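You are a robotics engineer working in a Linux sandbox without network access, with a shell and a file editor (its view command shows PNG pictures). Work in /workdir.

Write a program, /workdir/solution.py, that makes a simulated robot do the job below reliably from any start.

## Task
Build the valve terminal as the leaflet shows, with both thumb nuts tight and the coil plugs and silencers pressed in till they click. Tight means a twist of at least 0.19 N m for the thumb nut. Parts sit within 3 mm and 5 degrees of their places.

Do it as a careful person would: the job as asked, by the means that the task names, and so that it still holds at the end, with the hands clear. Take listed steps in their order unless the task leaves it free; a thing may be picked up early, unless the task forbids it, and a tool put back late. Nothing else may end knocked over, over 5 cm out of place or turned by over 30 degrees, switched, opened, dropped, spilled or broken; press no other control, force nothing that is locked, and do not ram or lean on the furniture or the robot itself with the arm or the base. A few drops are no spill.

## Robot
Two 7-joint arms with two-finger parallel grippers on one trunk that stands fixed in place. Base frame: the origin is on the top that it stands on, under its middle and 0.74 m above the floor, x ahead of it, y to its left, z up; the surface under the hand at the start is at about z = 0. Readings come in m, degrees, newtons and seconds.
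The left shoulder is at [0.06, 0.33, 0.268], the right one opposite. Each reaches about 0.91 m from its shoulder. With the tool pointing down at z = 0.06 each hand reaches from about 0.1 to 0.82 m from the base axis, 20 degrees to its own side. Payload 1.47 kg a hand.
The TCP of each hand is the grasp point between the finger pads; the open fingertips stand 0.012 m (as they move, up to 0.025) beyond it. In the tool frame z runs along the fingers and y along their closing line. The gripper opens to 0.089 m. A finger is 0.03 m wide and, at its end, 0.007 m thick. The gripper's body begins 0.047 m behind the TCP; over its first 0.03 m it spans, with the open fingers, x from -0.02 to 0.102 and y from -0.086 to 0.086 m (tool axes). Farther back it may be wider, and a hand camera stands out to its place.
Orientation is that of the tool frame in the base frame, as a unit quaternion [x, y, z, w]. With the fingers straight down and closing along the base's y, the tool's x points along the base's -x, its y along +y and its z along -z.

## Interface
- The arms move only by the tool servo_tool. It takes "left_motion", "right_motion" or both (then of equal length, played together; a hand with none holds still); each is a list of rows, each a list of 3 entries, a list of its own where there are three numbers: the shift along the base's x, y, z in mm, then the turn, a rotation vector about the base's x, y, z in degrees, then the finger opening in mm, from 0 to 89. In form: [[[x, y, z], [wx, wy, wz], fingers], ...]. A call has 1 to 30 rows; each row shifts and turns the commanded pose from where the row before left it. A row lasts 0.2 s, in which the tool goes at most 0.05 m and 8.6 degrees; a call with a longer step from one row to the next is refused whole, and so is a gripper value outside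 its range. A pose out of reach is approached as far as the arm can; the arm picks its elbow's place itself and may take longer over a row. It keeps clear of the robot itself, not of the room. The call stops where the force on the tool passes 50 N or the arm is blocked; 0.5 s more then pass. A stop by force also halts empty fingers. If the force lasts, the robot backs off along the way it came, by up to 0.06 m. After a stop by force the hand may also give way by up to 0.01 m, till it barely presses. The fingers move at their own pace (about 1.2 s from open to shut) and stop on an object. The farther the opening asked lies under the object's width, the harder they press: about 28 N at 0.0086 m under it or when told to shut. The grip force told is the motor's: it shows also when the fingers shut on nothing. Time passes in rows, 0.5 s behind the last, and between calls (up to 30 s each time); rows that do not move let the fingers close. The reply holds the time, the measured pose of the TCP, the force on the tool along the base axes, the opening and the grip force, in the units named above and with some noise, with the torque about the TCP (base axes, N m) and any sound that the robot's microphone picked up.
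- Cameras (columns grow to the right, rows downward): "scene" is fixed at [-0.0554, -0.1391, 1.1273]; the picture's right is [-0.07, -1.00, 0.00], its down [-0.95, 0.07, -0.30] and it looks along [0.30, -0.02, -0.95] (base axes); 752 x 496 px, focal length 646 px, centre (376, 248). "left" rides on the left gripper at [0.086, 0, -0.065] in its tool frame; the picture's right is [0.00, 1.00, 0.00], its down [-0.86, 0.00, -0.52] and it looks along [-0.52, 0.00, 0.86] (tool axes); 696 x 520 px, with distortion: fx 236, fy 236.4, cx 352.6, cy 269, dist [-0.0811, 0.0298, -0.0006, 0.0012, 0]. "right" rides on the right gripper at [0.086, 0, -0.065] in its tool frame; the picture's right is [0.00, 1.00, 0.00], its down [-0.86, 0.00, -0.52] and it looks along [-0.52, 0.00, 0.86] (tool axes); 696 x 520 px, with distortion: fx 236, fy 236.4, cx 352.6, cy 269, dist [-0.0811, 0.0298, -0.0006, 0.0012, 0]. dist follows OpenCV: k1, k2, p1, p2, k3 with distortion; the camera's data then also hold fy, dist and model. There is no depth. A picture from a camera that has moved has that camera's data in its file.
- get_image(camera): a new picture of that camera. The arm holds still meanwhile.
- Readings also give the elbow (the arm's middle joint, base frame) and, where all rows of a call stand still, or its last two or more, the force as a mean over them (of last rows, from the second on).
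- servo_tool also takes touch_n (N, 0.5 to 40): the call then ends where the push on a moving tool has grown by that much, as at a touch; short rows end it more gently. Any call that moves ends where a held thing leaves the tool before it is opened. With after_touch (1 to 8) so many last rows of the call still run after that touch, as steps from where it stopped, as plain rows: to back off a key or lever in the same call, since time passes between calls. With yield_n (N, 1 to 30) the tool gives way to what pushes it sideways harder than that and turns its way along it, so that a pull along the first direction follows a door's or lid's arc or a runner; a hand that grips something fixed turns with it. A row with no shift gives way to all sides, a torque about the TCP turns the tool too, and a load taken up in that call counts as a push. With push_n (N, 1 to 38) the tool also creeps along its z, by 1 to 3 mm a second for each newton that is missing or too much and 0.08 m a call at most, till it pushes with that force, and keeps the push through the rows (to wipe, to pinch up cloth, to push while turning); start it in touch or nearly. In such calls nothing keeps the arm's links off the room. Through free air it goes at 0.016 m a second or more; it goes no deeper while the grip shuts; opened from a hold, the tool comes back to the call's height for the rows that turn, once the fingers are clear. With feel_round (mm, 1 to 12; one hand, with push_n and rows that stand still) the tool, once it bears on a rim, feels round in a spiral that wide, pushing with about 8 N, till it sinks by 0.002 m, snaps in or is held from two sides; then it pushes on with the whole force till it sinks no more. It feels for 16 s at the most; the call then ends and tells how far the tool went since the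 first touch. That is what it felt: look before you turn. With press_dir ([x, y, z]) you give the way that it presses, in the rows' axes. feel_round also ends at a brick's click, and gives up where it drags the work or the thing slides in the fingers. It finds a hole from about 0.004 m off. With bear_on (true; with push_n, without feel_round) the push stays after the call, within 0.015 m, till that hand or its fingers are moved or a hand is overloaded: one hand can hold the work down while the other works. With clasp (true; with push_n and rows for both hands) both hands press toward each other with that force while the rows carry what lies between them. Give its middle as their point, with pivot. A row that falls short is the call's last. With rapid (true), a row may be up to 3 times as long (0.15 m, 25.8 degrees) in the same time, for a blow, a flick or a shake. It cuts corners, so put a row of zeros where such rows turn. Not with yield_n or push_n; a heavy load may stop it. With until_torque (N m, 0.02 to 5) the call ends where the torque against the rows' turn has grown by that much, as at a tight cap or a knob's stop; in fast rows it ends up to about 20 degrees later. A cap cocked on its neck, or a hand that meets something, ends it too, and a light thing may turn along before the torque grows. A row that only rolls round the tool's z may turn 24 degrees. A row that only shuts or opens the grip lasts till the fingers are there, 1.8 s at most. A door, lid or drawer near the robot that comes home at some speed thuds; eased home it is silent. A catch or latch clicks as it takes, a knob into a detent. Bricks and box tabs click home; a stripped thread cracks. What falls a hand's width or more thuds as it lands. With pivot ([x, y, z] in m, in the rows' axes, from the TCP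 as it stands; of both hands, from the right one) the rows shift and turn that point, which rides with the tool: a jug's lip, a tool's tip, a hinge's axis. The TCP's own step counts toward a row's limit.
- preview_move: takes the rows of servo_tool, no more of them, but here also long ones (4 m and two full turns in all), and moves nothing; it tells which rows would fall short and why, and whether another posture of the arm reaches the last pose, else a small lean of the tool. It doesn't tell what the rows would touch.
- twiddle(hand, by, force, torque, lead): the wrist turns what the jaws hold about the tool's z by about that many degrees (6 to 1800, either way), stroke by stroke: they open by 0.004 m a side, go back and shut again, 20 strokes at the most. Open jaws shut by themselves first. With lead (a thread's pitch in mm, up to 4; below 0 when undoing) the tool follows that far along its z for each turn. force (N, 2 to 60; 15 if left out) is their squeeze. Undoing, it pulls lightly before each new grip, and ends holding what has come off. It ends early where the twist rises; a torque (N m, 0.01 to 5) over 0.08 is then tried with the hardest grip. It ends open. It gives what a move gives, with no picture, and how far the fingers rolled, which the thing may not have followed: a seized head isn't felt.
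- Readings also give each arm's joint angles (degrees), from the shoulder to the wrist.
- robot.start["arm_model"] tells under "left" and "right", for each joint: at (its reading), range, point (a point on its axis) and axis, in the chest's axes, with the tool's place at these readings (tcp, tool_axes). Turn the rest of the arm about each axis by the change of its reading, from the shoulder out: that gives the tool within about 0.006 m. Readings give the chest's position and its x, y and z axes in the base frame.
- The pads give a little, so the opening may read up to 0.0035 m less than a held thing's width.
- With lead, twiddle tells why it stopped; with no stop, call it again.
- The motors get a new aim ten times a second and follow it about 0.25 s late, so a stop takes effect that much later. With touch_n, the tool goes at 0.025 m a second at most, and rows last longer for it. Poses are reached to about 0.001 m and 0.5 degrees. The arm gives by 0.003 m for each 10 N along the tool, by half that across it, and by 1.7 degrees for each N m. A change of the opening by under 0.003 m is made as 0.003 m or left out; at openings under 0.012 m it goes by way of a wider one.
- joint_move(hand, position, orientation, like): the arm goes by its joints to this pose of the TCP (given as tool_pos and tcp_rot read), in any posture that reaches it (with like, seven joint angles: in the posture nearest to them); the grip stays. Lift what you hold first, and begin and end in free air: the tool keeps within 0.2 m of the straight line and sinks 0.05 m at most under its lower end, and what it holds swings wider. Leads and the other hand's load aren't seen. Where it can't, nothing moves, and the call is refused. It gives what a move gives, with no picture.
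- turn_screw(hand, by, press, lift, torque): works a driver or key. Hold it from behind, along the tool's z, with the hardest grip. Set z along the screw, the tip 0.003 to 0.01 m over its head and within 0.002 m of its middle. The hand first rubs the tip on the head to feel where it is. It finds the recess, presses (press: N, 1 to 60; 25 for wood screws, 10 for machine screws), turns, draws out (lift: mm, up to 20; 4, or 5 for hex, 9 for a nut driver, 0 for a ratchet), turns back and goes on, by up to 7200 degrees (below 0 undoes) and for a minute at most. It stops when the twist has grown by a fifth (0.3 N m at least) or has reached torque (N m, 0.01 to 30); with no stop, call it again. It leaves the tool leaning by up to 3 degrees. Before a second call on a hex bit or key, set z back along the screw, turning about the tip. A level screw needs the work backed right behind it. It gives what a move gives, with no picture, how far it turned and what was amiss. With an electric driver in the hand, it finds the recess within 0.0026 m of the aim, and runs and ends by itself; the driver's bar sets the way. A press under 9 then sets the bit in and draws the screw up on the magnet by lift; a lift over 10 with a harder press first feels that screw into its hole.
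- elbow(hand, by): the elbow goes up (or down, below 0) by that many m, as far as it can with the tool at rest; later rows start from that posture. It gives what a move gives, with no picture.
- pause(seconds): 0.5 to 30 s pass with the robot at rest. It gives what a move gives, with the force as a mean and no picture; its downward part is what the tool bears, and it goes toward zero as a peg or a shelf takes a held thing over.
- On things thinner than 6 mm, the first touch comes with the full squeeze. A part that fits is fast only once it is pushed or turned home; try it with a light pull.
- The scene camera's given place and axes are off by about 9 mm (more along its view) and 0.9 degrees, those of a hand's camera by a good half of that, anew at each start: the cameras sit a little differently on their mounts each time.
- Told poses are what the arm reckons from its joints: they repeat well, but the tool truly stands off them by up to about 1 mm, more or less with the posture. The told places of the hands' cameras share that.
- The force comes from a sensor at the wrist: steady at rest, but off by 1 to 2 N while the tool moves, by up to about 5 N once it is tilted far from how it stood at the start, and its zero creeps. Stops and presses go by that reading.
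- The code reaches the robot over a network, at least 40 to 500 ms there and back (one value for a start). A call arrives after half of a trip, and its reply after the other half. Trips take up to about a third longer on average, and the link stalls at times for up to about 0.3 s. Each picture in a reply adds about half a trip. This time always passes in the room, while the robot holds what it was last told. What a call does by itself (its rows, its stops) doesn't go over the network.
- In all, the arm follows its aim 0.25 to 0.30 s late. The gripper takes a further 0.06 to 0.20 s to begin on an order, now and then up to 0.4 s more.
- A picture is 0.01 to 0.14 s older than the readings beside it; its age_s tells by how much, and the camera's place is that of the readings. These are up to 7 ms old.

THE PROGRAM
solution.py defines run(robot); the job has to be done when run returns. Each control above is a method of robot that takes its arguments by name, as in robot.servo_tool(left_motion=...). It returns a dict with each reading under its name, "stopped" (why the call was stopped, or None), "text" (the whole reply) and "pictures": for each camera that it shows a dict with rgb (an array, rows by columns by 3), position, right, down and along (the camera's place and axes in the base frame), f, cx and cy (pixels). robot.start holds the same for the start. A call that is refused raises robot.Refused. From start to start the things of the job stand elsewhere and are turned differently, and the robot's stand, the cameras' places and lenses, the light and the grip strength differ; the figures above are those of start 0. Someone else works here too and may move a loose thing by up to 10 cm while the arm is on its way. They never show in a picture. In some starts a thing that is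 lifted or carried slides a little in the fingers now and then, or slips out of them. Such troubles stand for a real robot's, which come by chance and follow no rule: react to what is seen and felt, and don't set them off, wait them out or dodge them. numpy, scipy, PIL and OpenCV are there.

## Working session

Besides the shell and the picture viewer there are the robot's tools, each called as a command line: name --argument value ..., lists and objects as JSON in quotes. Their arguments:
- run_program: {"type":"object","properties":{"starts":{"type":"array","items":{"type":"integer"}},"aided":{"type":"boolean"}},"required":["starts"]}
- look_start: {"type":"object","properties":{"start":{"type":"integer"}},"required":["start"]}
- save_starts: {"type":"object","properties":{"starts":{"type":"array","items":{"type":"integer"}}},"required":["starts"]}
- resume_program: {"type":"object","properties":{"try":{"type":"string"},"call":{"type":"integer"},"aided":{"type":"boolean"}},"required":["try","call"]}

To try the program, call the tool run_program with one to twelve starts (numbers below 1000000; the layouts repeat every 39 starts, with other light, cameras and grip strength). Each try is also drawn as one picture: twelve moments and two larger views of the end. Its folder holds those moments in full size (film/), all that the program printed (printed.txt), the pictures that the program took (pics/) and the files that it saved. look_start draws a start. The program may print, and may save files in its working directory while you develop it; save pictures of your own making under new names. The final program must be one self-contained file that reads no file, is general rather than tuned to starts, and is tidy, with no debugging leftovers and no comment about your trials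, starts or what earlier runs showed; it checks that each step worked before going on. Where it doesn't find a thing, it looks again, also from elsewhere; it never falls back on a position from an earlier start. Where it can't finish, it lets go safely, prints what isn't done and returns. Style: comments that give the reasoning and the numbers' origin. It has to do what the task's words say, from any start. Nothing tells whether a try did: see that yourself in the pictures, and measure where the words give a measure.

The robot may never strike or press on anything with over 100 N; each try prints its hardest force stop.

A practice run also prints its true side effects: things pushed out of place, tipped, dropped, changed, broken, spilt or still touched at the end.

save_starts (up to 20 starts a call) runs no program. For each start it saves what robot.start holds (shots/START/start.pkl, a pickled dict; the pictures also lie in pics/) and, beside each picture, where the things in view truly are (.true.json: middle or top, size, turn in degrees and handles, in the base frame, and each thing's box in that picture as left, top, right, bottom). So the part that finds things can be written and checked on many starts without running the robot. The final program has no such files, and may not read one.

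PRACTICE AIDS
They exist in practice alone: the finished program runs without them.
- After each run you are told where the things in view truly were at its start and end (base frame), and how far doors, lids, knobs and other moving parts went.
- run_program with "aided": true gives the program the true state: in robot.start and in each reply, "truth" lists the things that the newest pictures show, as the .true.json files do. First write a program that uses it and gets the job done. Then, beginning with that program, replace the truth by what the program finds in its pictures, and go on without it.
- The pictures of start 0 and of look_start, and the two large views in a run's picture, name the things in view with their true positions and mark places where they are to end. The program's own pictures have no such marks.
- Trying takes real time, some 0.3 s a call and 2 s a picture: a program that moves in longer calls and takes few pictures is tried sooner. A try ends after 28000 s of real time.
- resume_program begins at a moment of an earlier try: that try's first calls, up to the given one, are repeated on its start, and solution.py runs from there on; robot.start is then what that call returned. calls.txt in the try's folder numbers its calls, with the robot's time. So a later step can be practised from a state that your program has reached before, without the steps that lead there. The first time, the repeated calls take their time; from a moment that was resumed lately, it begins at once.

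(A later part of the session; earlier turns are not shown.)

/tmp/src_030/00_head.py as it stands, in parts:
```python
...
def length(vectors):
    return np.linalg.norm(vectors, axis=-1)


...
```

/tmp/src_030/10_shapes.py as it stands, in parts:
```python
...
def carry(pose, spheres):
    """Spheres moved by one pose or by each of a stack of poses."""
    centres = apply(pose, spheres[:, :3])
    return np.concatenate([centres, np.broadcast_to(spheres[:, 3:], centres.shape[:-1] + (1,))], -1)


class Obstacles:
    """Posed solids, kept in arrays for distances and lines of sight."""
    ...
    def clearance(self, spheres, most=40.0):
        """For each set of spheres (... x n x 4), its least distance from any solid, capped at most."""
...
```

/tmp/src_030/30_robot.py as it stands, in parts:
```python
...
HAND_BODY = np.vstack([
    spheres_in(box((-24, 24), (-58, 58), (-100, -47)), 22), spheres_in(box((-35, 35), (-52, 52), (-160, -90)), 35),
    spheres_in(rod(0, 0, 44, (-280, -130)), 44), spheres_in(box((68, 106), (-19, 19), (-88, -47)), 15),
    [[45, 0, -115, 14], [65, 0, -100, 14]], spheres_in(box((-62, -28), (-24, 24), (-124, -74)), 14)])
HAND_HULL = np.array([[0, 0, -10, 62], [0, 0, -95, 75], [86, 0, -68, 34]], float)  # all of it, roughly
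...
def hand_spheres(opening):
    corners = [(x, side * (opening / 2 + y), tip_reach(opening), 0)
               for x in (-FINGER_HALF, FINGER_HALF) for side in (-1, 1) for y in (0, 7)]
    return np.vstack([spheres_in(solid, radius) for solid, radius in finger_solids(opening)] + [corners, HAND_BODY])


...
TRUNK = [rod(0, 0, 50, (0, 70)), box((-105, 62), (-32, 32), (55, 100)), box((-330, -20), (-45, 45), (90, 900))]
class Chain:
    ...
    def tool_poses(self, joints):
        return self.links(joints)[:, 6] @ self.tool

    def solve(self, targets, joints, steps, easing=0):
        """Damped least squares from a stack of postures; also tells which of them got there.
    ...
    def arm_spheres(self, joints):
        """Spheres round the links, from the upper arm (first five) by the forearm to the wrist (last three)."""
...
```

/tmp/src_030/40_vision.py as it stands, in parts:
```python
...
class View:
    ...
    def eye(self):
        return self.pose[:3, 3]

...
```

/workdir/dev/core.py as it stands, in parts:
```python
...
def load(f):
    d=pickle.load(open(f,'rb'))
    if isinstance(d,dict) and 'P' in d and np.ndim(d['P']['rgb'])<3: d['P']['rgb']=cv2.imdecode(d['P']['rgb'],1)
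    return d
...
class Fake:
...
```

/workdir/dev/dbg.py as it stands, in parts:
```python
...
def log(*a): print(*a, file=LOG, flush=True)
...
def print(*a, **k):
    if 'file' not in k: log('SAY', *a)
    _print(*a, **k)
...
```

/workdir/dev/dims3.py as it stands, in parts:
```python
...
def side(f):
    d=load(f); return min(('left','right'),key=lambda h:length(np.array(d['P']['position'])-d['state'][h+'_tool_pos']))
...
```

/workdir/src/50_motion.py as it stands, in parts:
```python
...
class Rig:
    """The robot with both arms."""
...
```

```bash
cd /workdir; L=runs/030_start124/log.txt; n=$(grep -n "passed its limit" $L | head -1 | cut -d: -f1); sed -n "$((n-22)),$((n+8))p" $L | sed -E "s/ T \[[^]]*\]//" | cut -c1-280
```

```text
  #248 595s servo l  [459.2 541.4  41.3] F [ 0.2 -0.5 -0.3] w 22.0 q [-26  15  -2 133   0  32  70] dR    
   hold vs plan [ 0.25  0.   -0.22  0.   -0.19  0.  ]
  #249 597s servo l  [459.1 541.1  65.9] F [ 0.2 -0.6 -1.1] w 22.0 q [-26  12  -2 132   0  36  70] dR    
  #250 598s servo l  [459.4 541.3 116.5] F [ 0.3 -0.6 -1.2] w 22.0 q [-26   6  -2 130   0  44  70] dR    
  #251 600s joint l  [448.3 274.8 135.4] F [ 0.  -0.6 -1.1] w 22.0 q [  9  -6  -1 140   0  48  60] dR    dq 0.7
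  #252 602s joint l  [299.3 100.  141.6] F [ 0.4 -0.6 -1.1] w 22.0 q [ 43 -18   1 150   0  51  48] dR    dq 2.0
  #253 603s joint l  [289.5  83.7 121.5] F [ 0.3 -0.5 -0.9] w 22.0 q [ 45 -16   2 153   1  43  47] dR    dq 2.5
  #254 PIC 045_l by aim
   measure 0.72 [ 0.   -0.57  0.94  0.    0.   -0.02] truth [(' block', array([-0.1, -0.9, -1.3]), 91.0, 4)]
   manifold [-1.11  0.98 -0.3   0.01  0.05 -0.13]
  #255 606s servo l {'touch_n': 8} [288.4  84.5  96.4] F [ 0.1 -0.7 -0.8] w 22.0 q [ 44 -13   3 155   1  38  46] dR    
  #256 608s servo l {'touch_n': 8} [288.2  84.4  85.8] F [ 0.1 -0.5 -1. ] w 22.0 q [ 44 -11   3 155   1  36  46] dR    
  #257 PIC 046_l by aim
   measure 0.71 [ 0.   -0.01  0.1  -0.01 -0.   -0.01] truth [(' block', array([-0.1, -0.6, -1.5]), 90.0, 4)]
   manifold [-0.94  1.16 -0.12 -0.01  0.08 -0.11]
  #258 610s servo l {'touch_n': 8} [289.   84.   81.2] F [ 1.5 -0.8  0.2] w 22.0 q [ 44 -10   3 156   1  34  47] dR    
  #259 612s servo l {'touch_n': 5} [289.8  84.2  75. ] F [ 3.7 -0.5  0. ] w 22.0 q [ 44  -9   3 156   0  33  47] dR [-0.1 -0.3 -0.1] stopped in row 5 (left hand): the force on the tool changed by as much  
  #260 629s servo l {'push_n': 8, 'feel_round': 3} [288.8  84.1  72.4] F [ 2.1 -2.2  4.4] w 22.0 q [ 43  -9   4 156   1  32  47] dR [-0.2 -0.5  0.2]  {'the left tool went since the first touch': [-0.001, 0.0002, -0.0024]} 
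  #261 630s servo l  [288.8  84.1  72.5] F [ 3.8 -4.1  1.5] w 22.0 q [ 43  -9   4 156   1  32  47] dR [-0.5 -0.3  0.3]   
  #262 632s servo l  [288.9  83.9  72.6] F [ 2.5 -2.6  1.1] w 22.0 q [ 43  -8   4 156   1  32  47] dR [-0.2 -0.2  0.3]   
SEAT blanking block in station 4 True from [ 0.42 -0.27  9.36 -0.23 -0.23 -0.17] to [ 0.32 -0.37  0.76 -0.23 -0.23  0.29]
  #263 633s servo l  [287.6  85.   71.8] F [ 1.6 -1.9  1.9] w 27.6 q [ 43  -8   4 156   1  33  47] dR [0.1 0.1 0.3]   
  #264 634s servo l  [287.4  85.7  83.8] F [ 0.2 -0.6 -0.5] w 27.9 q [ 43 -11   4 155   1  36  47] dR [0.2 0.2 0.3] stopped in row 3 (left hand): the force on the tool passed its limit a {'stops so far': '1, the hardest at 50 N'} 
  #265 637s servo l {'touch_n': 10} [286.9  85.3 118.9] F [ 0.1 -0.6 -0.7] w 27.9 q [ 43 -16   4 153   2  43  46] dR [0.1 0.1 0.3]  {'stops so far': '1, the hardest at 50 N'} 
  #266 PIC 047_l by locate
   manifold [-0.67  0.96  0.13 -0.01 -0.04 -0.14]
   locate 1.1 b 0.70 [(' block', array([-0.8,  0.3,  0. ]), 90.0, 0)]
DONE fitting the blanking block in station 4 637s
  #267 641s joint l  [377.1 214.1 186.9] F [ 0.3 -0.8 -0.9] w 27.9 q [ 18 -24   2 147   1  56  36] dR   {'stops so far': '1, the hardest at 50 N'} dq 0.8
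  #268 644s joint l  [382.3 368.9 257.7] F [ 0.2 -0.5 -0.4] w 27.9 q [ -8 -31   1 141   0  69  25] dR   {'stops so far': '1, the hardest at 50 N'} dq 0.3
  #269 645s joint l  [305.1 562.7 332.2] F [ 0.2 -0.5 -0.6] w 27.9 q [-44 -28   0 126   0  81  12] dR   {'stops so far': '1, the hardest at 50 N'} dq 0.3
```

```bash
cd /workdir; L=runs/030_start122/log.txt; n=$(grep -n "#497 " $L | cut -d: -f1); tail -n +$n $L | grep -vE "obs [0-9]+ things" | grep -vE "joint [lr] " | sed -E "s/ T \[[^]]*\]//; s/(right|left) hand out of reach, approached as far as the arm can/OOR/; s/'stops so far': 1//" | cut -c1-230 | head -90; grep -E "PICK thumb|DRAG|making room" runs/028_start44/log.txt runs/030_start122/log.txt | head -30
```

```text
  #498 PIC 095_l by look_again
  #499 1324s servo l {'touch_n': 8} [ 104.1 -236.7   69.6] F [-0.6 -0.2  0.9] w 0.0 q [ 84  23  -3 123  98  27 -38] dR   {} 
  #500 1326s servo l {'touch_n': 8} [ 104.2 -236.3   49.5] F [-0.6 -0.2  0.9] w 0.0 q [ 84  26  -3 122 102  28 -42] dR   {} 
  #501 1329s servo l {'touch_n': 3} [ 104.2 -236.6   39.3] F [-0.5 -0.2  0.7] w 0.0 q [ 83  28  -2 121 104  28 -44] dR  stopped in row 9 (left hand): the force on the tool changed by as much {} 
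  #502 1330s servo l {'push_n': np.float64(5.9)} [ 104.2 -237.1   37.5] F [-0.8  1.3  5. ] w 0.0 q [ 83  28  -2 121 104  28 -45] dR   {} 
  #503 1331s servo l {'touch_n': 15, 'push_n': np.float64(5.9)} [ 110.1 -228.6   33.4] F [-0.5 -0.1  0.7] w 0.0 q [ 83  28  -3 122 105  29 -46] dR   {} 
  #504 1333s servo l  [ 109.6 -228.    58.2] F [-0.6 -0.4  0.7] w 0.0 q [ 83  24  -2 124 100  28 -41] dR   {} 
  #505 1336s servo l {'touch_n': 10} [ 131.7 -205.7   98.4] F [-0.8 -0.2  0.7] w 0.0 q [ 80  15  -4 129  92  30 -35] dR   {} 
  #506 PIC 096_l by drag
   truth after [('mb nut', array([-4.5, -8.1, -2. ]), 37.0, 0)]
AGAIN fitting the right thumb nut 1336s
INSPECTED thumb nut [  92.4  -256.22    8.6 ]
AGAIN fitting the right thumb nut 1336s
DRAG thumb nut [  92. -256.    9.] left way [14. 69.  0.] tool z [-0.35 -0.61 -0.71] cost 27
  #508 PIC 097_l by look_again
  #509 1356s servo l {'touch_n': 8} [ 101.6 -242.4   65.2] F [-0.5  0.   0.6] w 0.0 q [ 84  24  -2 122  99  27 -38] dR   {} 
  #510 1357s servo l {'touch_n': 8} [ 102.1 -242.5   44.9] F [-0.7 -0.3  0.8] w 0.0 q [ 84  27  -2 120 102  27 -42] dR   {} 
  #511 1359s servo l {'touch_n': 3} [ 102.2 -242.8   37.7] F [-0.4 -0.1  1.3] w 0.0 q [ 83  28  -2 120 104  28 -44] dR  stopped in row 8 (left hand): the force on the tool changed by as much {} 
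  #512 1360s servo l {'push_n': np.float64(5.8)} [ 102.2 -243.    37.6] F [-0.8  2.5  6.7] w 0.0 q [ 83  28  -2 120 104  28 -44] dR   {} 
  #513 1362s servo l {'touch_n': 15, 'push_n': np.float64(5.8)} [ 103.4 -232.5   34. ] F [-0.3 -0.2  0.6] w 0.0 q [ 83  28  -2 122 105  28 -46] dR   {} 
  #514 1364s servo l {'touch_n': 15, 'push_n': np.float64(5.8)} [ 106.2 -221.5   25.2] F [-0.7  0.   0.7] w 0.0 q [ 82  28  -2 123 107  29 -49] dR   {} 
  #515 1365s servo l  [ 105.6 -222.5   50.6] F [-0.5 -0.4  0.4] w 0.0 q [ 82  24  -2 125 103  28 -44] dR   {} 
  #516 1368s servo l {'touch_n': 10} [ 131.4 -196.7   95.6] F [-0.5 -0.1  0.3] w 0.0 q [ 80  14  -3 131  92  30 -36] dR   {} 
  #517 PIC 098_l by drag
   truth after [('mb nut', array([0.6, 2.2, 1.4]), 34.0, 38)]
AGAIN fitting the right thumb nut 1368s
INSPECTED thumb nut [  93.16 -253.06   11.  ]
AGAIN fitting the right thumb nut 1368s
DRAG thumb nut [  93. -253.   11.] right way [14. 69.  0.] tool z [-0.35 -0.61 -0.71] cost 38
  #523 1383s servo r  [ 118.5 -662.3  404.4] F [-1.1  0.6  0.6] w 0.0 q [-77 -25  -2 112  -1  93   1] dR   {} 
  #528 PIC 099_r by look_again
  #529 1393s servo r {'touch_n': 8} [  94.9 -239.4   70.2] F [-1.3  0.5  1. ] w 0.0 q [ 65 -12  -2 164   2  73 -88] dR   {} 
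  #530 1394s servo r {'touch_n': 8} [  94.7 -239.5   49.9] F [-1.3  0.6  0.6] w 0.0 q [ 65  -7  -2 165   2  67 -88] dR   {} 
  #531 1397s servo r {'touch_n': 3} [  94.7 -239.3   39.6] F [-1.3  0.5  1.2] w 0.0 q [ 65  -4  -2 165   3  65 -88] dR  stopped in row 9 (right hand): the force on the tool changed by as muc {} 
  #532 1398s servo r {'push_n': np.float64(5.6)} [  94.8 -239.2   38.6] F [-1.5  0.6  0.9] w 0.0 q [ 65  -4  -2 165   3  64 -88] dR   {} 
  #533 1399s servo r {'touch_n': 15, 'push_n': np.float64(5.6)} [  96.5 -229.    36.5] F [-1.5  0.3  1.1] w 0.0 q [ 66  -2  -2 163   3  64 -88] dR   {} 
  #534 1401s servo r {'touch_n': 15, 'push_n': np.float64(5.6)} [  98.7 -218.9   34.1] F [-1.3  0.4  0.8] w 0.0 q [ 66   0  -1 161   4  64 -88] dR   {} 
  #535 1402s servo r  [  98.6 -219.1   58.9] F [-1.4  0.8  0.9] w 0.0 q [ 66  -6  -1 161   4  70 -88] dR   {} 
  #536 1404s servo r {'touch_n': 10} [  98.2 -219.8   98.9] F [-1.4  0.4  0.9] w 0.0 q [ 65 -14  -1 160   3  80 -87] dR   {} 
  #537 PIC 100_r by drag
   truth after [('mb nut', array([-4.2, -5.9, -2. ]), 40.0, 0)]
AGAIN fitting the right thumb nut 1404s
INSPECTED thumb nut [  89.19 -259.39    8.6 ]
AGAIN fitting the right thumb nut 1404s
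DRAG thumb nut [  89. -259.    9.] right way [14. 69.  0.] tool z [-0.35 -0.61 -0.71] cost 43
   REFUSED joint_move it found no way there; nothing moved [ 65. -20.  -3. 165.   1.  80. -88.]
SAY fitting the right thumb nut: no free way for the arm
  #539 PIC 101_r by recover
AGAIN fitting the right thumb nut 1404s
DRAG thumb nut [  89. -259.    9.] right way [14. 69.  0.] tool z [-0.35 -0.61 -0.71] cost 45
   REFUSED joint_move it found no way there; nothing moved [ 65. -20.  -3. 165.   1.  80.  92.]
   REFUSED joint_move it found no way there; nothing moved [ 65. -20.  -3. 165.   1.  80.  92.]
   REFUSED joint_move it found no way there; nothing moved [ 65. -20.  -3. 165.   1.  80.  92.]
SAY fitting the right thumb nut: no free way for the arm
  #547 PIC 102_r by recover
AGAIN fitting the right thumb nut 1439s
DRAG thumb nut [  89. -259.    9.] right way [14. 69.  0.] tool z [-0.   -0.71 -0.71] cost 45
  #549 PIC 103_r by look_again
  #550 1462s servo r {'touch_n': 8} [  88.8 -241.2   73.1] F [-1.5  0.7  0.7] w 0.0 q [ 84 -14  -1 166  -5  74  87] dR   {'OOR': "row 2 (row 2: the arm would meet the robot's body; short by 0.01 m and 0.0 degrees)", } 
  #551 1464s servo r {'touch_n': 8} [  88.8 -241.6   52.9] F [-1.3  0.5  0.6] w 0.0 q [ 83  -9   0 166  -5  68  87] dR   {} 
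  #552 1466s servo r {'touch_n': 3} [  88.8 -241.1   40.2] F [-1.5  0.6  0.7] w 0.0 q [ 83  -6   0 166  -5  65  88] dR   {} 
  #553 1467s servo r {'push_n': np.float64(5.6)} [  88.6 -241.    38.3] F [-1.4  0.7  0.6] w 0.0 q [ 83  -5   0 166  -5  64  88] dR   {} 
  #554 1469s servo r {'touch_n': 15, 'push_n': np.float64(5.6)} [  90.6 -231.4   36. ] F [-1.7  0.4  0.6] w 0.0 q [ 83  -3   0 164  -6  64  88] dR   {} 
  #555 1470s servo r  [  90.6 -231.3   61.2] F [-1.6  0.8  0.5] w 0.0 q [ 83  -9   0 164  -5  70  87] dR   {} 
  #556 1472s servo r {'touch_n': 10} [  90.1 -231.8   95.8] F [-1.4  0.4  0.5] w 0.0 q [ 82 -17   1 163  -4  79  86] dR   {} 
  #557 PIC 104_r by drag
   truth after [('mb nut', array([ 2.1, -0.7,  0.4]), 39.0, 0)]
AGAIN fitting the right thumb nut 1472s
INSPECTED thumb nut [  89.75 -259.89    8.6 ]
AGAIN fitting the right thumb nut 1472s
DRAG thumb nut [  90. -260.    9.] right way [14. 69.  0.] tool z [-0.61 -0.35 -0.71] cost 45
  #559 PIC 105_r by look_again
  #560 1492s servo r {'touch_n': 8} [ 111.7 -243.7   78.5] F [-1.7  0.5  0.8] w 0.0 q [ 43 -15  -2 165   8  74  96] dR   {'OOR': "row 2 (row 2: the arm would meet the robot's body; short by 0.017 m and 0.0 degrees)", } 
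SAY fitting the right thumb nut: the hand did not get through (out of reach)
  #561 1493s servo r  [ 112.1 -243.6  103.4] F [-1.8  0.4  0.5] w 0.0 q [ 43 -20  -2 164   7  81  97] dR   {} 
  #562 1494s servo r {'touch_n': 10} [ 112.  -243.6  103.3] F [-1.6  0.4  0.6] w 0.0 q [ 43 -20  -2 164   7  81  97] dR   {} 
  #563 PIC 106_r by recover
AGAIN fitting the right thumb nut 1494s
SAY Stopped: fitting the right thumb nut does not succeed. Not done: fitting the right thumb nut, running down the right thumb nut, tightening the right thumb nut, tightening the left thumb nut, retightening the right thumb nut, f
  #564 PIC 107_r by recover
SAY real 3056 cpu 594 sim 1503 calls 569 pics 107 fitted 7
runs/028_start44/log.txt:SAY making room: the clamp bar lies otherwise than it seemed
runs/028_start44/log.txt:AGAIN making room 129s
runs/028_start44/log.txt:AGAIN making room 169s
runs/028_start44/log.txt:DONE making room 169s
runs/028_start44/log.txt:PICK thumb nut [ 346. -671.    9.] right fits cost 0 1 7 real 888
runs/028_start44/log.txt:PICK thumb nut [  97. -251.    9.] right STAGE to [321.  70.   0.] cost 20 48 3 real 1146
runs/028_start44/log.txt:PICK thumb nut [321.  71.   9.] right fits cost 0 2 32 real 1196
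runs/030_start122/log.txt:SAY making room: the clamp bar lies otherwise than it seemed
runs/030_start122/log.txt:AGAIN making room 157s
runs/030_start122/log.txt:AGAIN making room 214s
runs/030_start122/log.txt:DONE making room 214s
runs/030_start122/log.txt:PICK thumb nut [ 345. -671.    9.] right fits cost 0 1 7 real 1876
runs/030_start122/log.txt:PICK thumb nut [  96. -252.    9.] right STAGE to [319.  70.   0.] cost 20 52 4 real 2156
runs/030_start122/log.txt:PICK thumb nut [  97. -252.    9.] right STAGE to [319.  70.   0.] cost 20 77 3 real 2222
runs/030_start122/log.txt:PICK thumb nut [  97. -252.    9.] right STAGE to [319.  70.   0.] cost 20 23 11 real 2286
runs/030_start122/log.txt:PICK thumb nut [  97. -252.    9.] right STAGE to [319.  70.   0.] cost 20 30 12 real 2365
runs/030_start122/log.txt:PICK thumb nut [  97. -252.    9.] right STAGE to [319.  70.   0.] cost 20 97 3 real 2430
runs/030_start122/log.txt:PICK thumb nut [  97. -252.    9.] right STAGE to [319.  70.   0.] cost 20 36 12 real 2515
runs/030_start122/log.txt:PICK thumb nut [  97. -251.    9.] right STAGE to [319.  70.   0.] cost 20 67 12 real 2594
runs/030_start122/log.txt:DRAG thumb nut [  97. -252.    9.] left way [14. 69.  0.] tool z [-0.35 -0.61 -0.71] cost 22
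runs/030_start122/log.txt:DRAG thumb nut [  98. -248.   11.] left way [39. 58.  0.] tool z [-0.35 -0.61 -0.71] cost 28
runs/030_start122/log.txt:DRAG thumb nut [  92. -256.    9.] left way [14. 69.  0.] tool z [-0.35 -0.61 -0.71] cost 27
runs/030_start122/log.txt:DRAG thumb nut [  93. -253.   11.] right way [14. 69.  0.] tool z [-0.35 -0.61 -0.71] cost 38
runs/030_start122/log.txt:DRAG thumb nut [  89. -259.    9.] right way [14. 69.  0.] tool z [-0.35 -0.61 -0.71] cost 43
runs/030_start122/log.txt:DRAG thumb nut [  89. -259.    9.] right way [14. 69.  0.] tool z [-0.35 -0.61 -0.71] cost 45
runs/030_start122/log.txt:DRAG thumb nut [  89. -259.    9.] right way [14. 69.  0.] tool z [-0.   -0.71 -0.71] cost 45
runs/030_start122/log.txt:DRAG thumb nut [  90. -260.    9.] right way [14. 69.  0.] tool z [-0.61 -0.35 -0.71] cost 45
```

```bash
cd /workdir; cat dev/selfc.py | head -60; cat dev/simplan.py; ls shots | sort -n | tr '\n' ' '; grep -c "would meet" runs/0[23]*/log.txt | grep -v ":0"; grep -c REFUSED runs/0[23]*/log.txt | grep -v ":0" | tr '\n' ' '
```

```text
import re
M = shift(300, 70.5, 0) @ turn([0, 0, -90])
def run(robot):
    rig = Rig(robot); b = Bench(rig); b.manifold = M
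    b.things, b.fixtures = truth_things(robot.start['truth'], [(395, 200), (256, 416)])
    L, R = rig.arms
    L.travel(L.parking, b.space(L))
    R.grip(45)
    out = []
    def probe(a, home, start, to):
        # rows: long ones to the start pose, then small steps
        d = difference(a.aim, raised(start, a.aim[2, 3] - start[2, 3])); rows = [[d[:3].tolist(), d[3:].tolist(), 45], [[0, 0, start[2, 3] - a.aim[2, 3]], [0, 0, 0], 45]]
        st = (np.array(to) - start[:3, 3]) / 28
        rows += [[st.tolist(), [0, 0, 0], 45]] * 28
        r = robot.preview_move(**{a.side + '_motion': rows})
        out.append(dict(side=a.side, joints=a.joints, other=rig.other(a).joints, start=start, step=st, text=r['text']))
        log(start[:3, 3], to, r['text'][:400].replace('\n', ' | '))
    for home, tos in (((270, 150, 170), [(90, 305), (60, 10), (100, 200)]), ((330, -200, 170), [(90, -310), (40, -40)])):
        for yaw in (0, 90, 180, 270):
            T = shift(*home) @ turn(yaw * Z) @ DOWN
            f = R.reach([T], b.space(R))
            if not f: continue
            R.travel(f[0], b.space(R))
            for to in tos:
                for z in (30, 70, 130, 220):
                    probe(R, home, raised(R.aim, z - R.aim[2, 3]), (*to, z))
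    pickle.dump(out, open('probes.pkl', 'wb'))
from core import *
KN={'blanking block':BLANK,'clamp bar':CLAMP,'thumb nut':THUMB,'coil plug':COIL_PLUG,'silencer':MUFFLER,'silencer holder':STAND}
def layout(s,rng):
    rig=Rig(Fake(load(f'/workdir/shots/{s}/start.pkl'))); b=Bench(rig); lo=Lookout(b)
    f=f'/workdir/shots/{s}/M.pkl'
    if os.path.exists(f): b.manifold=load(f)
    else:
        runs=sorted(glob.glob(f'/workdir/runs/*_start{s}/cal.pkl'))
        if runs: b.manifold=load(runs[-1])[0]
        else:
            for a in rig.arms: lo.sight(a.view_of(rig.robot.start))
        pickle.dump(b.manifold,open(f,'wb'))
    T={}
    for g in glob.glob(f'/workdir/shots/{s}/pics/*.true.json'):
        for t in json.load(open(g))['things']: T[t['name'],tuple(t['centre'])]=t
    b.fixtures=[(b.manifold,x) for x in SURROUNDINGS]; vs=list(rng.permutation(4)); tent=None
    for t in T.values():
        c=1000*np.array(t['centre']); n=t['name']; P=shift(c[0],c[1],0)@turn(t['yaw']*Z)
        if n=='leaflet': tent=P; continue
        k=KN.get(n) or (WHITE,BLUE)[vs.pop()%2]
        if k is COIL_PLUG: P=P@turn(90*Z)
        P0=P
        for _ in range(50):
            if k is MUFFLER: P=P0@turn(rng.uniform(0,360)*Z)
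            P=P@k.rests[0]; m=apply(P,k.shape.middle); P=shift(*((c-m)*(1,1,0)))@P
            if k is not MUFFLER or free(b,Thing(k,P),P): break
        b.things.append(Thing(k,P))
    if tent is None: tent=b.manifold@shift(0,265,0)
    b.fixtures+=leaflet(tent,6)
    for a in rig.arms: a.choose_parking(b.space(a,parked=True)); a.joints=a.parking
    return rig,b
def free(b,t,P,margin=0.5):
    body=[(np.eye(4),s) for a in b.rig.arms for s in TRUNK+a.chain.column]
    return Obstacles(b.solids(t)+body).clearance(carry(P,t.kind.spheres))>margin
def disturb(b,t,rng,fall,radius=100):
    for _ in range(100):
        r=rng.integers(len(t.kind.rests)) if fall else 0
        d=radius*np.sqrt(rng.random())*spoke(rng.uniform(0,7))
        P=shift(*(t.middle*(1,1,0)+d))@turn(rng.uniform(0,360)*Z)@t.kind.rests[r]
        if free(b,t,P) and abs(apply(inverse(b.manifold),P[:3,3])[1])<360: t.pose=P; return r
STAT=[]
def way(sp,a,g,spheres,leeways):
    for l in leeways:
        v=sp.route(a,g,spheres,np.zeros((0,7)),l)
        if v: return v,l
    raise Setback('no way')
def drive(b,m,check):
    if not check: return True
    a=m.arm; o=b.rig.other(a); o.joints=o.parking
    try:
        way(b.space(a),a.joints,m.pick.joints,hand_spheres(m.pick.opening),(np.inf,))
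        th=check; load_=carry(inverse(m.grasp.tool),th.kind.spheres); t0=time.time()
        v,l=way(b.space(a,th),m.pick.joints,m.place.joints,np.vstack([hand_spheres(m.grasp.width),load_]),(70,150,np.inf))
        v=[m.pick.joints]+v; line=np.vstack([np.linspace(p,q,20) for p,q in zip(v,v[1:])]); P=a.chain.tool_poses(line)[:,:3,3]
        STAT.append((th.kind.name,l,P[:,2].max(),length(np.diff(P,axis=0)).sum(),time.time()-t0,len(v),m.pick.joints,m.place.joints))
    except Setback: return False
    a.joints=m.place.joints; return True
def job(s,seed,mode,verbose=False,routes=True):
    rng=np.random.default_rng(seed); rig,b=layout(s,rng); out=[]; J=Job(rig.robot); J.bench=b; J.rig=rig; early=[]
    J.lookout.inspect=lambda t: False
    def shift_(t,m):
        if m: early.append((t.kind.name,'put')); t.pose=m.place.pose; return True
        d=b.plan_drag(t); early.append((t.kind.name,'drag %s lean %.0f'%(d.way.round(),np.degrees(np.arccos(-d.access.pose[2,2]))) if d else 'none'))
        if d: t.pose=shift(*d.way)@t.pose
        return bool(d)
    J.shift=shift_; t0=time.time()
    for _ in range(8*(not mode)):
        if J.make_room(None): break
    if early: print(s,'early',early,'%.0fs'%(time.time()-t0),flush=True)
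    for step in STEPS:
        goal=b.manifold@step.place; things=sorted(b.loose(step.kind),key=lambda t:length(t.middle-goal[:3,3]))
        if not things: continue
        r=0
        if mode: things=things[:1]; r=disturb(b,things[0],rng,mode=='fall')
        p0=things[0].middle; t0=time.time(); moves=[]; ok=False
        for n in range(5):
            t,m=choose(b,things,goal)
            if m is None:
                t=things[0]; d=b.plan_drag(t)
                if not d: break
                d.arm.joints=d.arm.parking; b.rig.other(d.arm).joints=b.rig.other(d.arm).parking
                try: way(b.space(d.arm),d.arm.joints,d.access.joints,hand_spheres(0),(np.inf,))
                except Setback: moves.append('noroute-drag'); b.barred.append((d.arm.side,d.access.pose)); continue
                t.pose=shift(*d.way)@t.pose; moves.append('drag %s %s lean %.0f c%.0f'%(d.arm.side[0],d.way.round(),np.degrees(np.arccos(-d.access.pose[2,2])),d.access.cost)); continue
            if not drive(b,m,routes and t):
                moves.append('noroute'); b.barred.append((m.arm.side,m.pick.pose@m.grasp.tool)); continue
            moves.append('%s%s%s %.0f+%.0f+%.0f'%(m.arm.side[0],'F' if m.pick.joints[5]<0 else '','' if m.fits else '>',m.grasp.cost,m.pick.cost,m.place.cost))
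            if m.fits: ok=True; break
            t.pose=m.place.pose; things=[t]
        t=t or things[0]; t.pose,t.fitted=goal,True; b.barred.clear()
        out.append((s,step.kind.name,r,ok,moves,time.time()-t0,p0))
        if verbose or not ok or len(moves)>2 or 'drag' in str(moves) or time.time()-t0>25: print(s,seed,step.name,'rest',r,p0.round(),apply(inverse(b.manifold),p0).round(),ok,moves,'%.1fs'%(time.time()-t0),flush=True)
    return out
def choose(b,things,goal):
    plans=[(t,b.plan(t,goal,(0,))) for t in things]
    plans=sorted(((t,m) for t,m in plans if m and move_cost(m)<AWKWARD),key=lambda p:move_cost(p[1]))
    for t,m in itertools.chain(plans,((t,b.plan(t,goal)) for t in things)):
        if m: return t,m
    return None,None
if __name__=='__main__':
    mode=sys.argv[1] if sys.argv[1]!='-' else None; R=[]
    for s in eval(sys.argv[2]): R+=job(s,int(sys.argv[3])+s,mode,len(sys.argv)>4)
    import collections
    print('n',len(R),'fail',sum(not r[3] for r in R),'moves',collections.Counter(len(r[4]) for r in R),'flipped',sum('F' in m for r in R for m in r[4]),'noroute',sum(m=='noroute' for r in R for m in r[4]),'time %.1f max %.1f'%(np.mean([r[5] for r in R]),max(r[5] for r in R)))
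    pickle.dump(R,open('/tmp/R_%s_%s.pkl'%(mode,sys.argv[2].replace(' ','')),'wb'))
    print('leeways',collections.Counter(x[1] for x in STAT),'height pct',np.percentile([x[2] for x in STAT],[50,90,97,100]),'len',np.percentile([x[3] for x in STAT],[50,90,97,100]),'time',np.percentile([x[4] for x in STAT],[50,90,97,100]))
    for x in STAT:
        if x[1]>150: print(x[0],x[1],round(x[2]),round(x[3]),'%.0fs'%x[4],x[6].round(),x[7].round())
0 1 2 3 4 5 6 7 8 9 10 11 12 13 14 15 16 17 18 19 runs/023_start1/log.txt:1
runs/023_start7/log.txt:1
runs/025_start1/log.txt:1
runs/025_start5/log.txt:1
runs/027_start53/log.txt:1
runs/028_start44/log.txt:3
runs/029_start44/log.txt:14
runs/030_start122/log.txt:6
runs/030_start125/log.txt:1
runs/020_start0/log.txt:1 runs/020_start16/log.txt:1 runs/020_start5/log.txt:1 runs/023_start1/log.txt:1 runs/025_start13/log.txt:4 runs/025_start15/log.txt:1 runs/025_start17/log.txt:13 runs/025_start2/log.txt:9 runs/025_start4/log.txt:5 runs/025_start5/log.txt:10 runs/026_start13/log.txt:6 runs/027_start48/log.txt:1 runs/027_start53/log.txt:12 runs/027_start56/log.txt:3 runs/027_start58/log.txt:1 runs/028_start44/log.txt:3 runs/028_start50/log.txt:7 runs/028_start57/log.txt:1 runs/028_start92/log.txt:2 runs/030_start122/log.txt:11 runs/030_start126/log.txt:4 runs/030_start134/log.txt:4 
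```

```bash
cd /workdir; export OMP_NUM_THREADS=1; cat > dev/t67.py <<'E'
from core import *
import re
rows=[]
for d in sorted(glob.glob('runs/02[3-9]_*')+glob.glob('runs/03*')):
    if not os.path.exists(d+'/start.pkl') or d.startswith('runs/029'): continue
    rig=Rig(Fake(load(d+'/start.pkl'))); last={}
    for l in open(d+'/log.txt'):
        m=re.match(r"  #(\d+) \d+s (servo|joint) ([lr]) .*?\[([^\]]*)\] F \[.*?\] w ([\d.]+) .*?q \[([^\]]*)\]",l)
        if m:
            a=rig.arms[m[3]=='r']; p=np.array(m[4].split(),float); q=np.array(m[6].split(),float)
            T=a.chain.tool_poses(q[None])[0]; T[:3,3]=p; q=a.chain.solve(T,q[None],3)[0][0] if 'would meet' in l else q
            last=dict(a=a,w=float(m[5]))
            rows.append((d[5:],int(m[1]),a,q,T,float(m[5]),'meet' if 'would meet' in l else 'ok'))
        m=re.match(r"   REFUSED joint_move (.*?) \[([^\]]*)\]",l)
        if m and last:
            q=np.array(m[2].split(),float); rows.append((d[5:],0,last['a'],q,last['a'].chain.tool_poses(q[None])[0],last['w'],'refused'))
pickle.dump([(r[0],r[1],r[2].side,*r[3:]) for r in rows],open('/tmp/selfrows.pkl','wb'))
print(len(rows))
def feats(a,q,T,w):
    col=Obstacles((np.eye(4),s) for s in a.chain.column); tr=Obstacles((np.eye(4),s) for s in TRUNK)
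    H=hand_spheres(round(w)); n=len(H)-len(HAND_BODY); P=carry(T,H); L=a.chain.arm_spheres(q[None])[0]; hull=carry(T,HAND_HULL)
    own=length(L[:5,None,:3]-hull[None,:,:3])-L[:5,None,3]-hull[None,:,3]
    return [col.clearance(P[:n],150),col.clearance(P[n:],150),col.clearance(L[5:],150),tr.clearance(P[:n],150),tr.clearance(P[n:],150),tr.clearance(L,150),own.min(),q[3]]
print('fing-col body-col link-col fing-tr body-tr link-tr own q3')
OK=[]
seen=set()
for r in rows:
    if r[6]!='ok':
        k=(r[0],tuple(r[3].round(-1)))
        if k in seen: continue
        seen.add(k); print(r[0],r[1],r[2].side[0],r[6],r[4][:3,3].round(),r[3].round().astype(int),np.round(feats(r[2],*r[3:6])).astype(int))
    elif min(length((r[4][:3,3]-r[2].chain.shoulder)[:2]),length(r[4][:2,3]))<210: OK.append((r,feats(r[2],*r[3:6])))
F=np.array([f for r,f in OK]); print(len(F)); 
for j in range(7):
    for i in np.argsort(F[:,j])[:4]: r=OK[i][0]; print('OK',j,r[0],r[1],r[2].side[0],r[4][:3,3].round(),r[3].round().astype(int),F[i].round().astype(int))
E
python dev/t67.py
```

```text
36027
fing-col body-col link-col fing-tr body-tr link-tr own q3
023_start1 0 l refused [187. 233. 118.] [ -29  -37   45  161 -147  -52  148] [ 81  24  48 150 150  96 123 161]
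023_start1 97 l meet [171. 262.  99.] [  8 -25  78 163  -7  76 148] [ 20  43  44 150  83  39 163 163]
023_start7 226 r meet [192.  22.  85.] [ 82  -2   5 153 -74  45 139] [150 150  74  87   5  19 273 153]
025_start1 140 l meet [172. 262.  99.] [  8 -26  78 163  -6  76 148] [ 19  41  44 150  82  38 163 163]
025_start13 0 r refused [ 171. -322.  134.] [ -47   26   78  147  -23  105 -127] [ 21  32  91 150 150 150 118 147]
025_start13 0 r refused [ 164. -270.  103.] [ -50   51   91  150  -34  103 -146] [ 30  30  84 150 150 150 108 150]
025_start13 0 r refused [ 179. -305.  172.] [ -60   35  100  146  -24  113 -144] [ 29  35  94 150 150 150  84 146]
025_start15 0 l refused [  4. 207. 282.] [ 32 -20  37 141  23 128  98] [ 39  36 118 113  56  79  64 141]
025_start17 0 r refused [ 170. -354.  102.] [-23 -24  69 165  -6  78 151] [ 12  24  33 150 150 115 150 165]
025_start17 0 l refused [226. 213. 121.] [-13 -75  52 171  50  81 144] [127  29   2 150 150  97 152 171]
025_start17 0 l refused [220. 205. 124.] [-12 -79  53 171  52  84 115] [110  37   2 150 150 100 169 171]
025_start17 0 l refused [-58. 309. 594.] [142 -85  29 127 -28  86  36] [150 150 150 150 150 150 207 127]
025_start17 0 r refused [ 153. -244.  525.] [ 64 -53  -5 104  -5 122 -68] [150 150 150 150 150 150 115 104]
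025_start17 0 l refused [ 53. 192. 523.] [ 105  -68   -5  117   -1  104 -108] [150 150 150 103 141 150 163 117]
025_start2 0 l refused [222. 365. 100.] [-11 -26  63 170 -20  68 146] [ 22  52   9 150 150 126 188 170]
025_start2 0 l refused [-80. 340. 594.] [  97  -83   42  109  -26  105 -142] [150 150 150 150 150 150 143 109]
025_start2 0 r refused [ 194. -283.  173.] [-17 -90  28 173  28  96 -74] [ 23  15   5 150 150  90 123 173]
025_start2 0 r refused [ 194. -282.  284.] [-25 -80  19 153  19 105 -77] [ 24  34  77 150 150  66 127 153]
025_start4 0 r refused [-206. -233.  556.] [161 -59 -19 130  36  71  28] [150 150 150 140  59  90 236 130]
025_start4 0 r refused [ -77. -368.  173.] [159 -90  28 173  28  96  12] [ 18  18   5 150 150 150 123 173]
025_start5 0 r refused [ 104. -238.  107.] [ -28   43   88  151  -24   97 -146] [ 22  22  80 139 107 150 117 151]
025_start5 0 r refused [ 116. -240.  107.] [ -53   36   90  153  -15   90 -147] [ 16  24  72 137 150 150 131 153]
025_start5 0 r refused [ 135. -240.  186.] [ -35   25  102  144  -15  111 -151] [ 29  43 101 150 149 150  88 144]
025_start5 324 r meet [  97. -220.  108.] [  -6   50   87  148  -31  104 -145] [ 27  35  92 139  61  83 108 148]
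025_start5 0 r refused [-229. -397.  886.] [  39  -81   30   80  -60   67 -114] [150 150 150 150 150 150 248  80]
025_start5 0 r refused [ -20. -403.  557.] [125 -94  42 118 -26 106  44] [150 150 150 150 150 150 161 118]
025_start5 0 r refused [ -71. -280.  594.] [ 72 -83  42 109 -26 105  96] [150 150 150 150 150 150 164 109]
025_start5 0 l refused [228.  74. 159.] [ -22   44  121  174  -97  107 -147] [150  90 -11 126  45  58 159 174]
026_start13 0 l refused [-48. 333. 182.] [ -91    5 -121  148   15  108  -26] [ 14  62  89 150  82  58 120 148]
026_start13 0 l refused [132. 392. 166.] [-10  -5 -58 150   8 103   2] [ 13  54  83 150 150 150 132 150]
026_start13 0 l refused [ 65. 145. 127.] [ 32 -96  55 172  56 100 158] [ 85  25   0  49  75  79 107 172]
026_start13 0 l refused [ 46. 132. 174.] [ 29 -76  45 161  44  98 127] [116  25  48  72  55  50 124 161]
026_start13 0 l refused [ 36. 150. 149.] [ 27 -75  48 164  47 101 136] [ 98  13  35  74  69  53 107 164]
026_start13 0 l refused [ 50. 140. 228.] [ 15 -68  39 151  38 111 129] [ 98  23  83  65  74  57  97 151]
027_start48 0 r refused [-178. -126.  568.] [124 -35  43 119 -62  99 143] [150 150 150  45 105 150 189 119]
027_start53 0 r refused [ 170. -273.  118.] [ -16   64   94  157  -47  125 -137] [ 19  15  67 150  69  82  52 157]
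027_start53 0 r refused [ 210. -328.  187.] [ -37   48   99  153  -40  131 -134] [ 39  20  73 150 150 150  39 153]
027_start53 0 r refused [ 163. -248.  128.] [ -18   71   99  153  -45  127 -140] [ 41  32  79 150  80 101  54 153]
027_start53 0 r refused [ 169. -248.  158.] [ -24   71  109  153  -41  129 -143] [ 40  33  75 150  92 112  44 153]
027_start53 0 r refused [  48. -204.  189.] [ 58 -65  46 159  17  98  97] [ 20  36  57 112  21  57 134 159]
027_start53 0 r refused [  47. -228.  105.] [ 58 -39  82 160  12  84 140] [ 12  15  51 119  37  62 142 160]
027_start53 0 r refused [ 126. -243.  103.] [  64  -23  -75  165    7   79 -153] [ 10  20  34 150 150 150 146 165]
027_start53 932 l meet [ 127. -202.   60.] [  65   69    8   47   26  111 -144] [150 150 150 143 150 113 133  47]
027_start56 0 r refused [ 171. -352.  101.] [-22 -24  69 165  -6  78 151] [ 12  24  33 150 150 116 150 165]
027_start58 0 r refused [-296. -567.  950.] [ 74 -64  35  56 -22  43 162] [150 150 150 150 150 150 270  56]
028_start44 0 r refused [ 152. -372.  130.] [ 22  -3 -71 152   8  94 152] [ 13  21  76 150 150 150 118 152]
028_start44 0 r refused [ 148. -380.  136.] [ 18  17 -72 148  17 102 155] [ 10  31  88 150 150 150 101 148]
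028_start44 0 r refused [ 148. -397.  146.] [ 30  19 -90 148  18 103 152] [ 19  32  88 150 150 150 100 148]
028_start44 565 r meet [ 104. -422.   33.] [ 18  45 -73 154  36  84 145] [ 13  30  76 150 150 150 159 154]
028_start50 0 r refused [ 103. -220.  104.] [ -19   45   88  149  -27   98 -146] [ 34  34  86 132  82 137 120 149]
028_start50 0 r refused [ 105. -221.  153.] [ -24   52   94  145  -22  109 -147] [ 34  43  99 141 103 150  95 145]
028_start50 0 l refused [163. -32. 106.] [  16  -31   62  166  127   38 -123] [150  97  26  43  60  72 274 166]
028_start57 0 r refused [ 181. -279.  280.] [-63 -46  16 153  30 126 -99] [ 24  22  98 150 150  32  63 153]
028_start92 0 r refused [  35. -234.  103.] [ 55 -46  86 158  19  88 136] [ 11  11  58 127  33  60 137 158]
030_start122 412 r meet [ 104. -240.  102.] [ 12 -65  57 170  36  94 -37] [ 23  16   7 150 128  90 140 170]
030_start122 0 r refused [ 105. -238.  101.] [ -30   42   86  151  -23   95 -146] [ 21  24  80 135 111 150 122 151]
030_start122 0 r refused [ 109. -242.  159.] [ -15   33   85  145  -16  109 -126] [ 20  44  97 145 105 140 112 145]
030_start122 0 r refused [ 108. -231.  129.] [ -35   41   95  150  -20   99 -142] [ 28  28  82 133 122 150 114 150]
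030_start122 0 r refused [  98. -235.   99.] [ -10   47   87  151  -31  101 -147] [ 13  21  81 149  64  90 109 151]
030_start122 453 r meet [ 118. -235.   72.] [ 165   72 -108  168   52  100  -36] [ 23  38  21 135 147  73 144 168]
030_start122 466 r meet [ 121. -232.  101.] [ -48   39   86  151  -17   90 -144] [ 25  34  79 130 143 150 138 151]
030_start122 472 r meet [ 141. -248.   85.] [ -67   38   83  153  -16   84 -143] [ 24  35  72 150 150 150 152 153]
030_start122 0 r refused [ 162. -339.  111.] [ -75   39   73  145  -21  102 -110] [ 19  55 101 150 150 150 153 145]
030_start122 0 r refused [  95. -249.   97.] [ 65 -20  -3 165   1  80 -88] [ 11  35  29 150 112 132 166 165]
030_start122 0 r refused [  95. -249.   97.] [ 65 -20  -3 165   1  80  92] [ 11  35  29 150 127 132 166 165]
030_start122 550 r meet [  89. -241.   73.] [ 84 -13  -1 165  -5  74  87] [ 13  40  31 144  69  55 182 165]
030_start122 560 r meet [ 112. -244.   78.] [ 43 -16  -2 165   8  74  96] [ 20  43  27 150 150 150 180 165]
030_start125 397 l meet [ 287. -276.  188.] [ 56  40  21  69 -14  74 -68] [150 150 150 150 150 124 228  69]
030_start126 0 r refused [  41. -169.  103.] [106 -34  56 173 -14  67 138] [ 35  48  -6  69  86 150 185 173]
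030_start134 0 r refused [ 167. -352.  100.] [-23 -23  69 165  -6  78 152] [ 11  21  33 150 150 116 149 165]
4695
OK 0 030_start122 553 r [  89. -241.   38.] [ 83  -5   0 166  -5  64  88] [  8  39  29 144  64  57 203 166]
OK 0 030_start122 552 r [  89. -241.   40.] [ 83  -6   0 166  -5  65  88] [  9  39  29 144  65  57 202 166]
OK 0 028_start44 564 r [ 105. -422.   28.] [ 16  47 -72 153  38  84 144] [ 10  29  80 150 150 150 161 153]
OK 0 025_start5 337 r [ 105. -239.   36.] [ 30 -27  40 175  21  60 -14] [ 11  36 -16 147 126 120 199 175]
OK 1 030_start122 420 r [  99. -239.  106.] [ 152 -110  -72  164  -50  132   63] [ 13  11  50 150  86 141  74 164]
OK 1 025_start2 1101 r [ 152. -435.  194.] [-34 -82 -10 171 -10  90  54] [ 21  11  23 150 150  49 129 171]
OK 1 030_start122 419 r [  97. -238.  105.] [127 -61 -53 170 -35  94  26] [ 13  13   6 150  83 126 138 170]
OK 1 030_start122 417 r [  97. -238.  105.] [128 -61 -53 170 -35  94  26] [ 13  13   6 150  82 123 137 170]
OK 2 028_start44 367 r [ 105. -238.   30.] [ 32 -25  40 175  20  57 -14] [ 11  35 -16 147 121 115 202 175]
OK 2 028_start44 365 r [ 105. -238.   30.] [ 32 -25  40 175  20  57 -14] [ 13  35 -16 140 121 115 202 175]
OK 2 025_start5 335 r [ 105. -239.   36.] [ 30 -27  40 175  21  60 -14] [ 14  36 -16 138 126 120 199 175]
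OK 2 025_start5 337 r [ 105. -239.   36.] [ 30 -27  40 175  21  60 -14] [ 11  36 -16 147 126 120 199 175]
OK 3 030_start125 155 l [125. -36.  41.] [ 81   3  -1 149   0  27  -2] [150 150  85   0   6  59 281 149]
OK 3 030_start125 154 l [124. -36.  66.] [ 81  -1  -1 149   0  32  -2] [150 150  86   2  22  59 278 149]
OK 3 027_start47 149 l [124. -36.  41.] [ 76   4   4 149   0  27  -2] [150 150  85   3   7  59 278 149]
OK 3 025_start2 301 r [-41. 137.  50.] [  66   33   14  118   59   64 -146] [150 150 150   4  32  83 251 118]
OK 4 025_start3 569 l [ 98. -59.  27.] [ 79   9   5 146  -2  25  60] [150 150  94  33   0  41 281 146]
OK 4 025_start3 571 l [ 98. -58.  27.] [ 80   9   5 146  -2  25  60] [150 150  94  29   0  35 280 146]
OK 4 028_start42 593 l [ 98. -58.  26.] [ 80   9   5 146  -2  25  60] [150 150  94  29   0  35 281 146]
OK 4 028_start42 591 l [ 98. -58.  26.] [ 80   9   5 146  -2  25  60] [150 150  94  33   0  35 281 146]
OK 5 028_start93 475 l [  -5. -136.  103.] [ 37  22  64 125 -27  48  -1] [150 150 150  54  38 -19 267 125]
OK 5 030_start122 261 r [ 50.  78. 136.] [ 25 -10  66 138  12  47 -10] [150 150 120  20  22 -14 266 138]
OK 5 030_start122 267 r [ 50.  78. 137.] [ 19 -12  71 137  16  48 -13] [150 150 123  26  23 -13 264 137]
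OK 5 028_start93 469 l [  -5. -136.  103.] [ 36  23  64 125 -28  48  -1] [150 150 150  49  38 -11 266 125]
OK 6 025_start4 1742 l [-83. 338. 596.] [ -15   20 -133   98  -59  157   40] [150 150 150 150 150 150  23  98]
OK 6 025_start15 370 r [  36. -306.  700.] [-59 -40 -26  46  33 150  19] [150 150 150 150 150  58  30  46]
OK 6 025_start15 369 r [ -38. -353.  598.] [-76 -47 -28  74   7 146  18] [150 150 150 150 150  16  35  74]
OK 6 025_start4 714 l [-74. 277. 597.] [127 -26  53 100 -58 150  53] [150 150 150 150 150 150  45 100]
```

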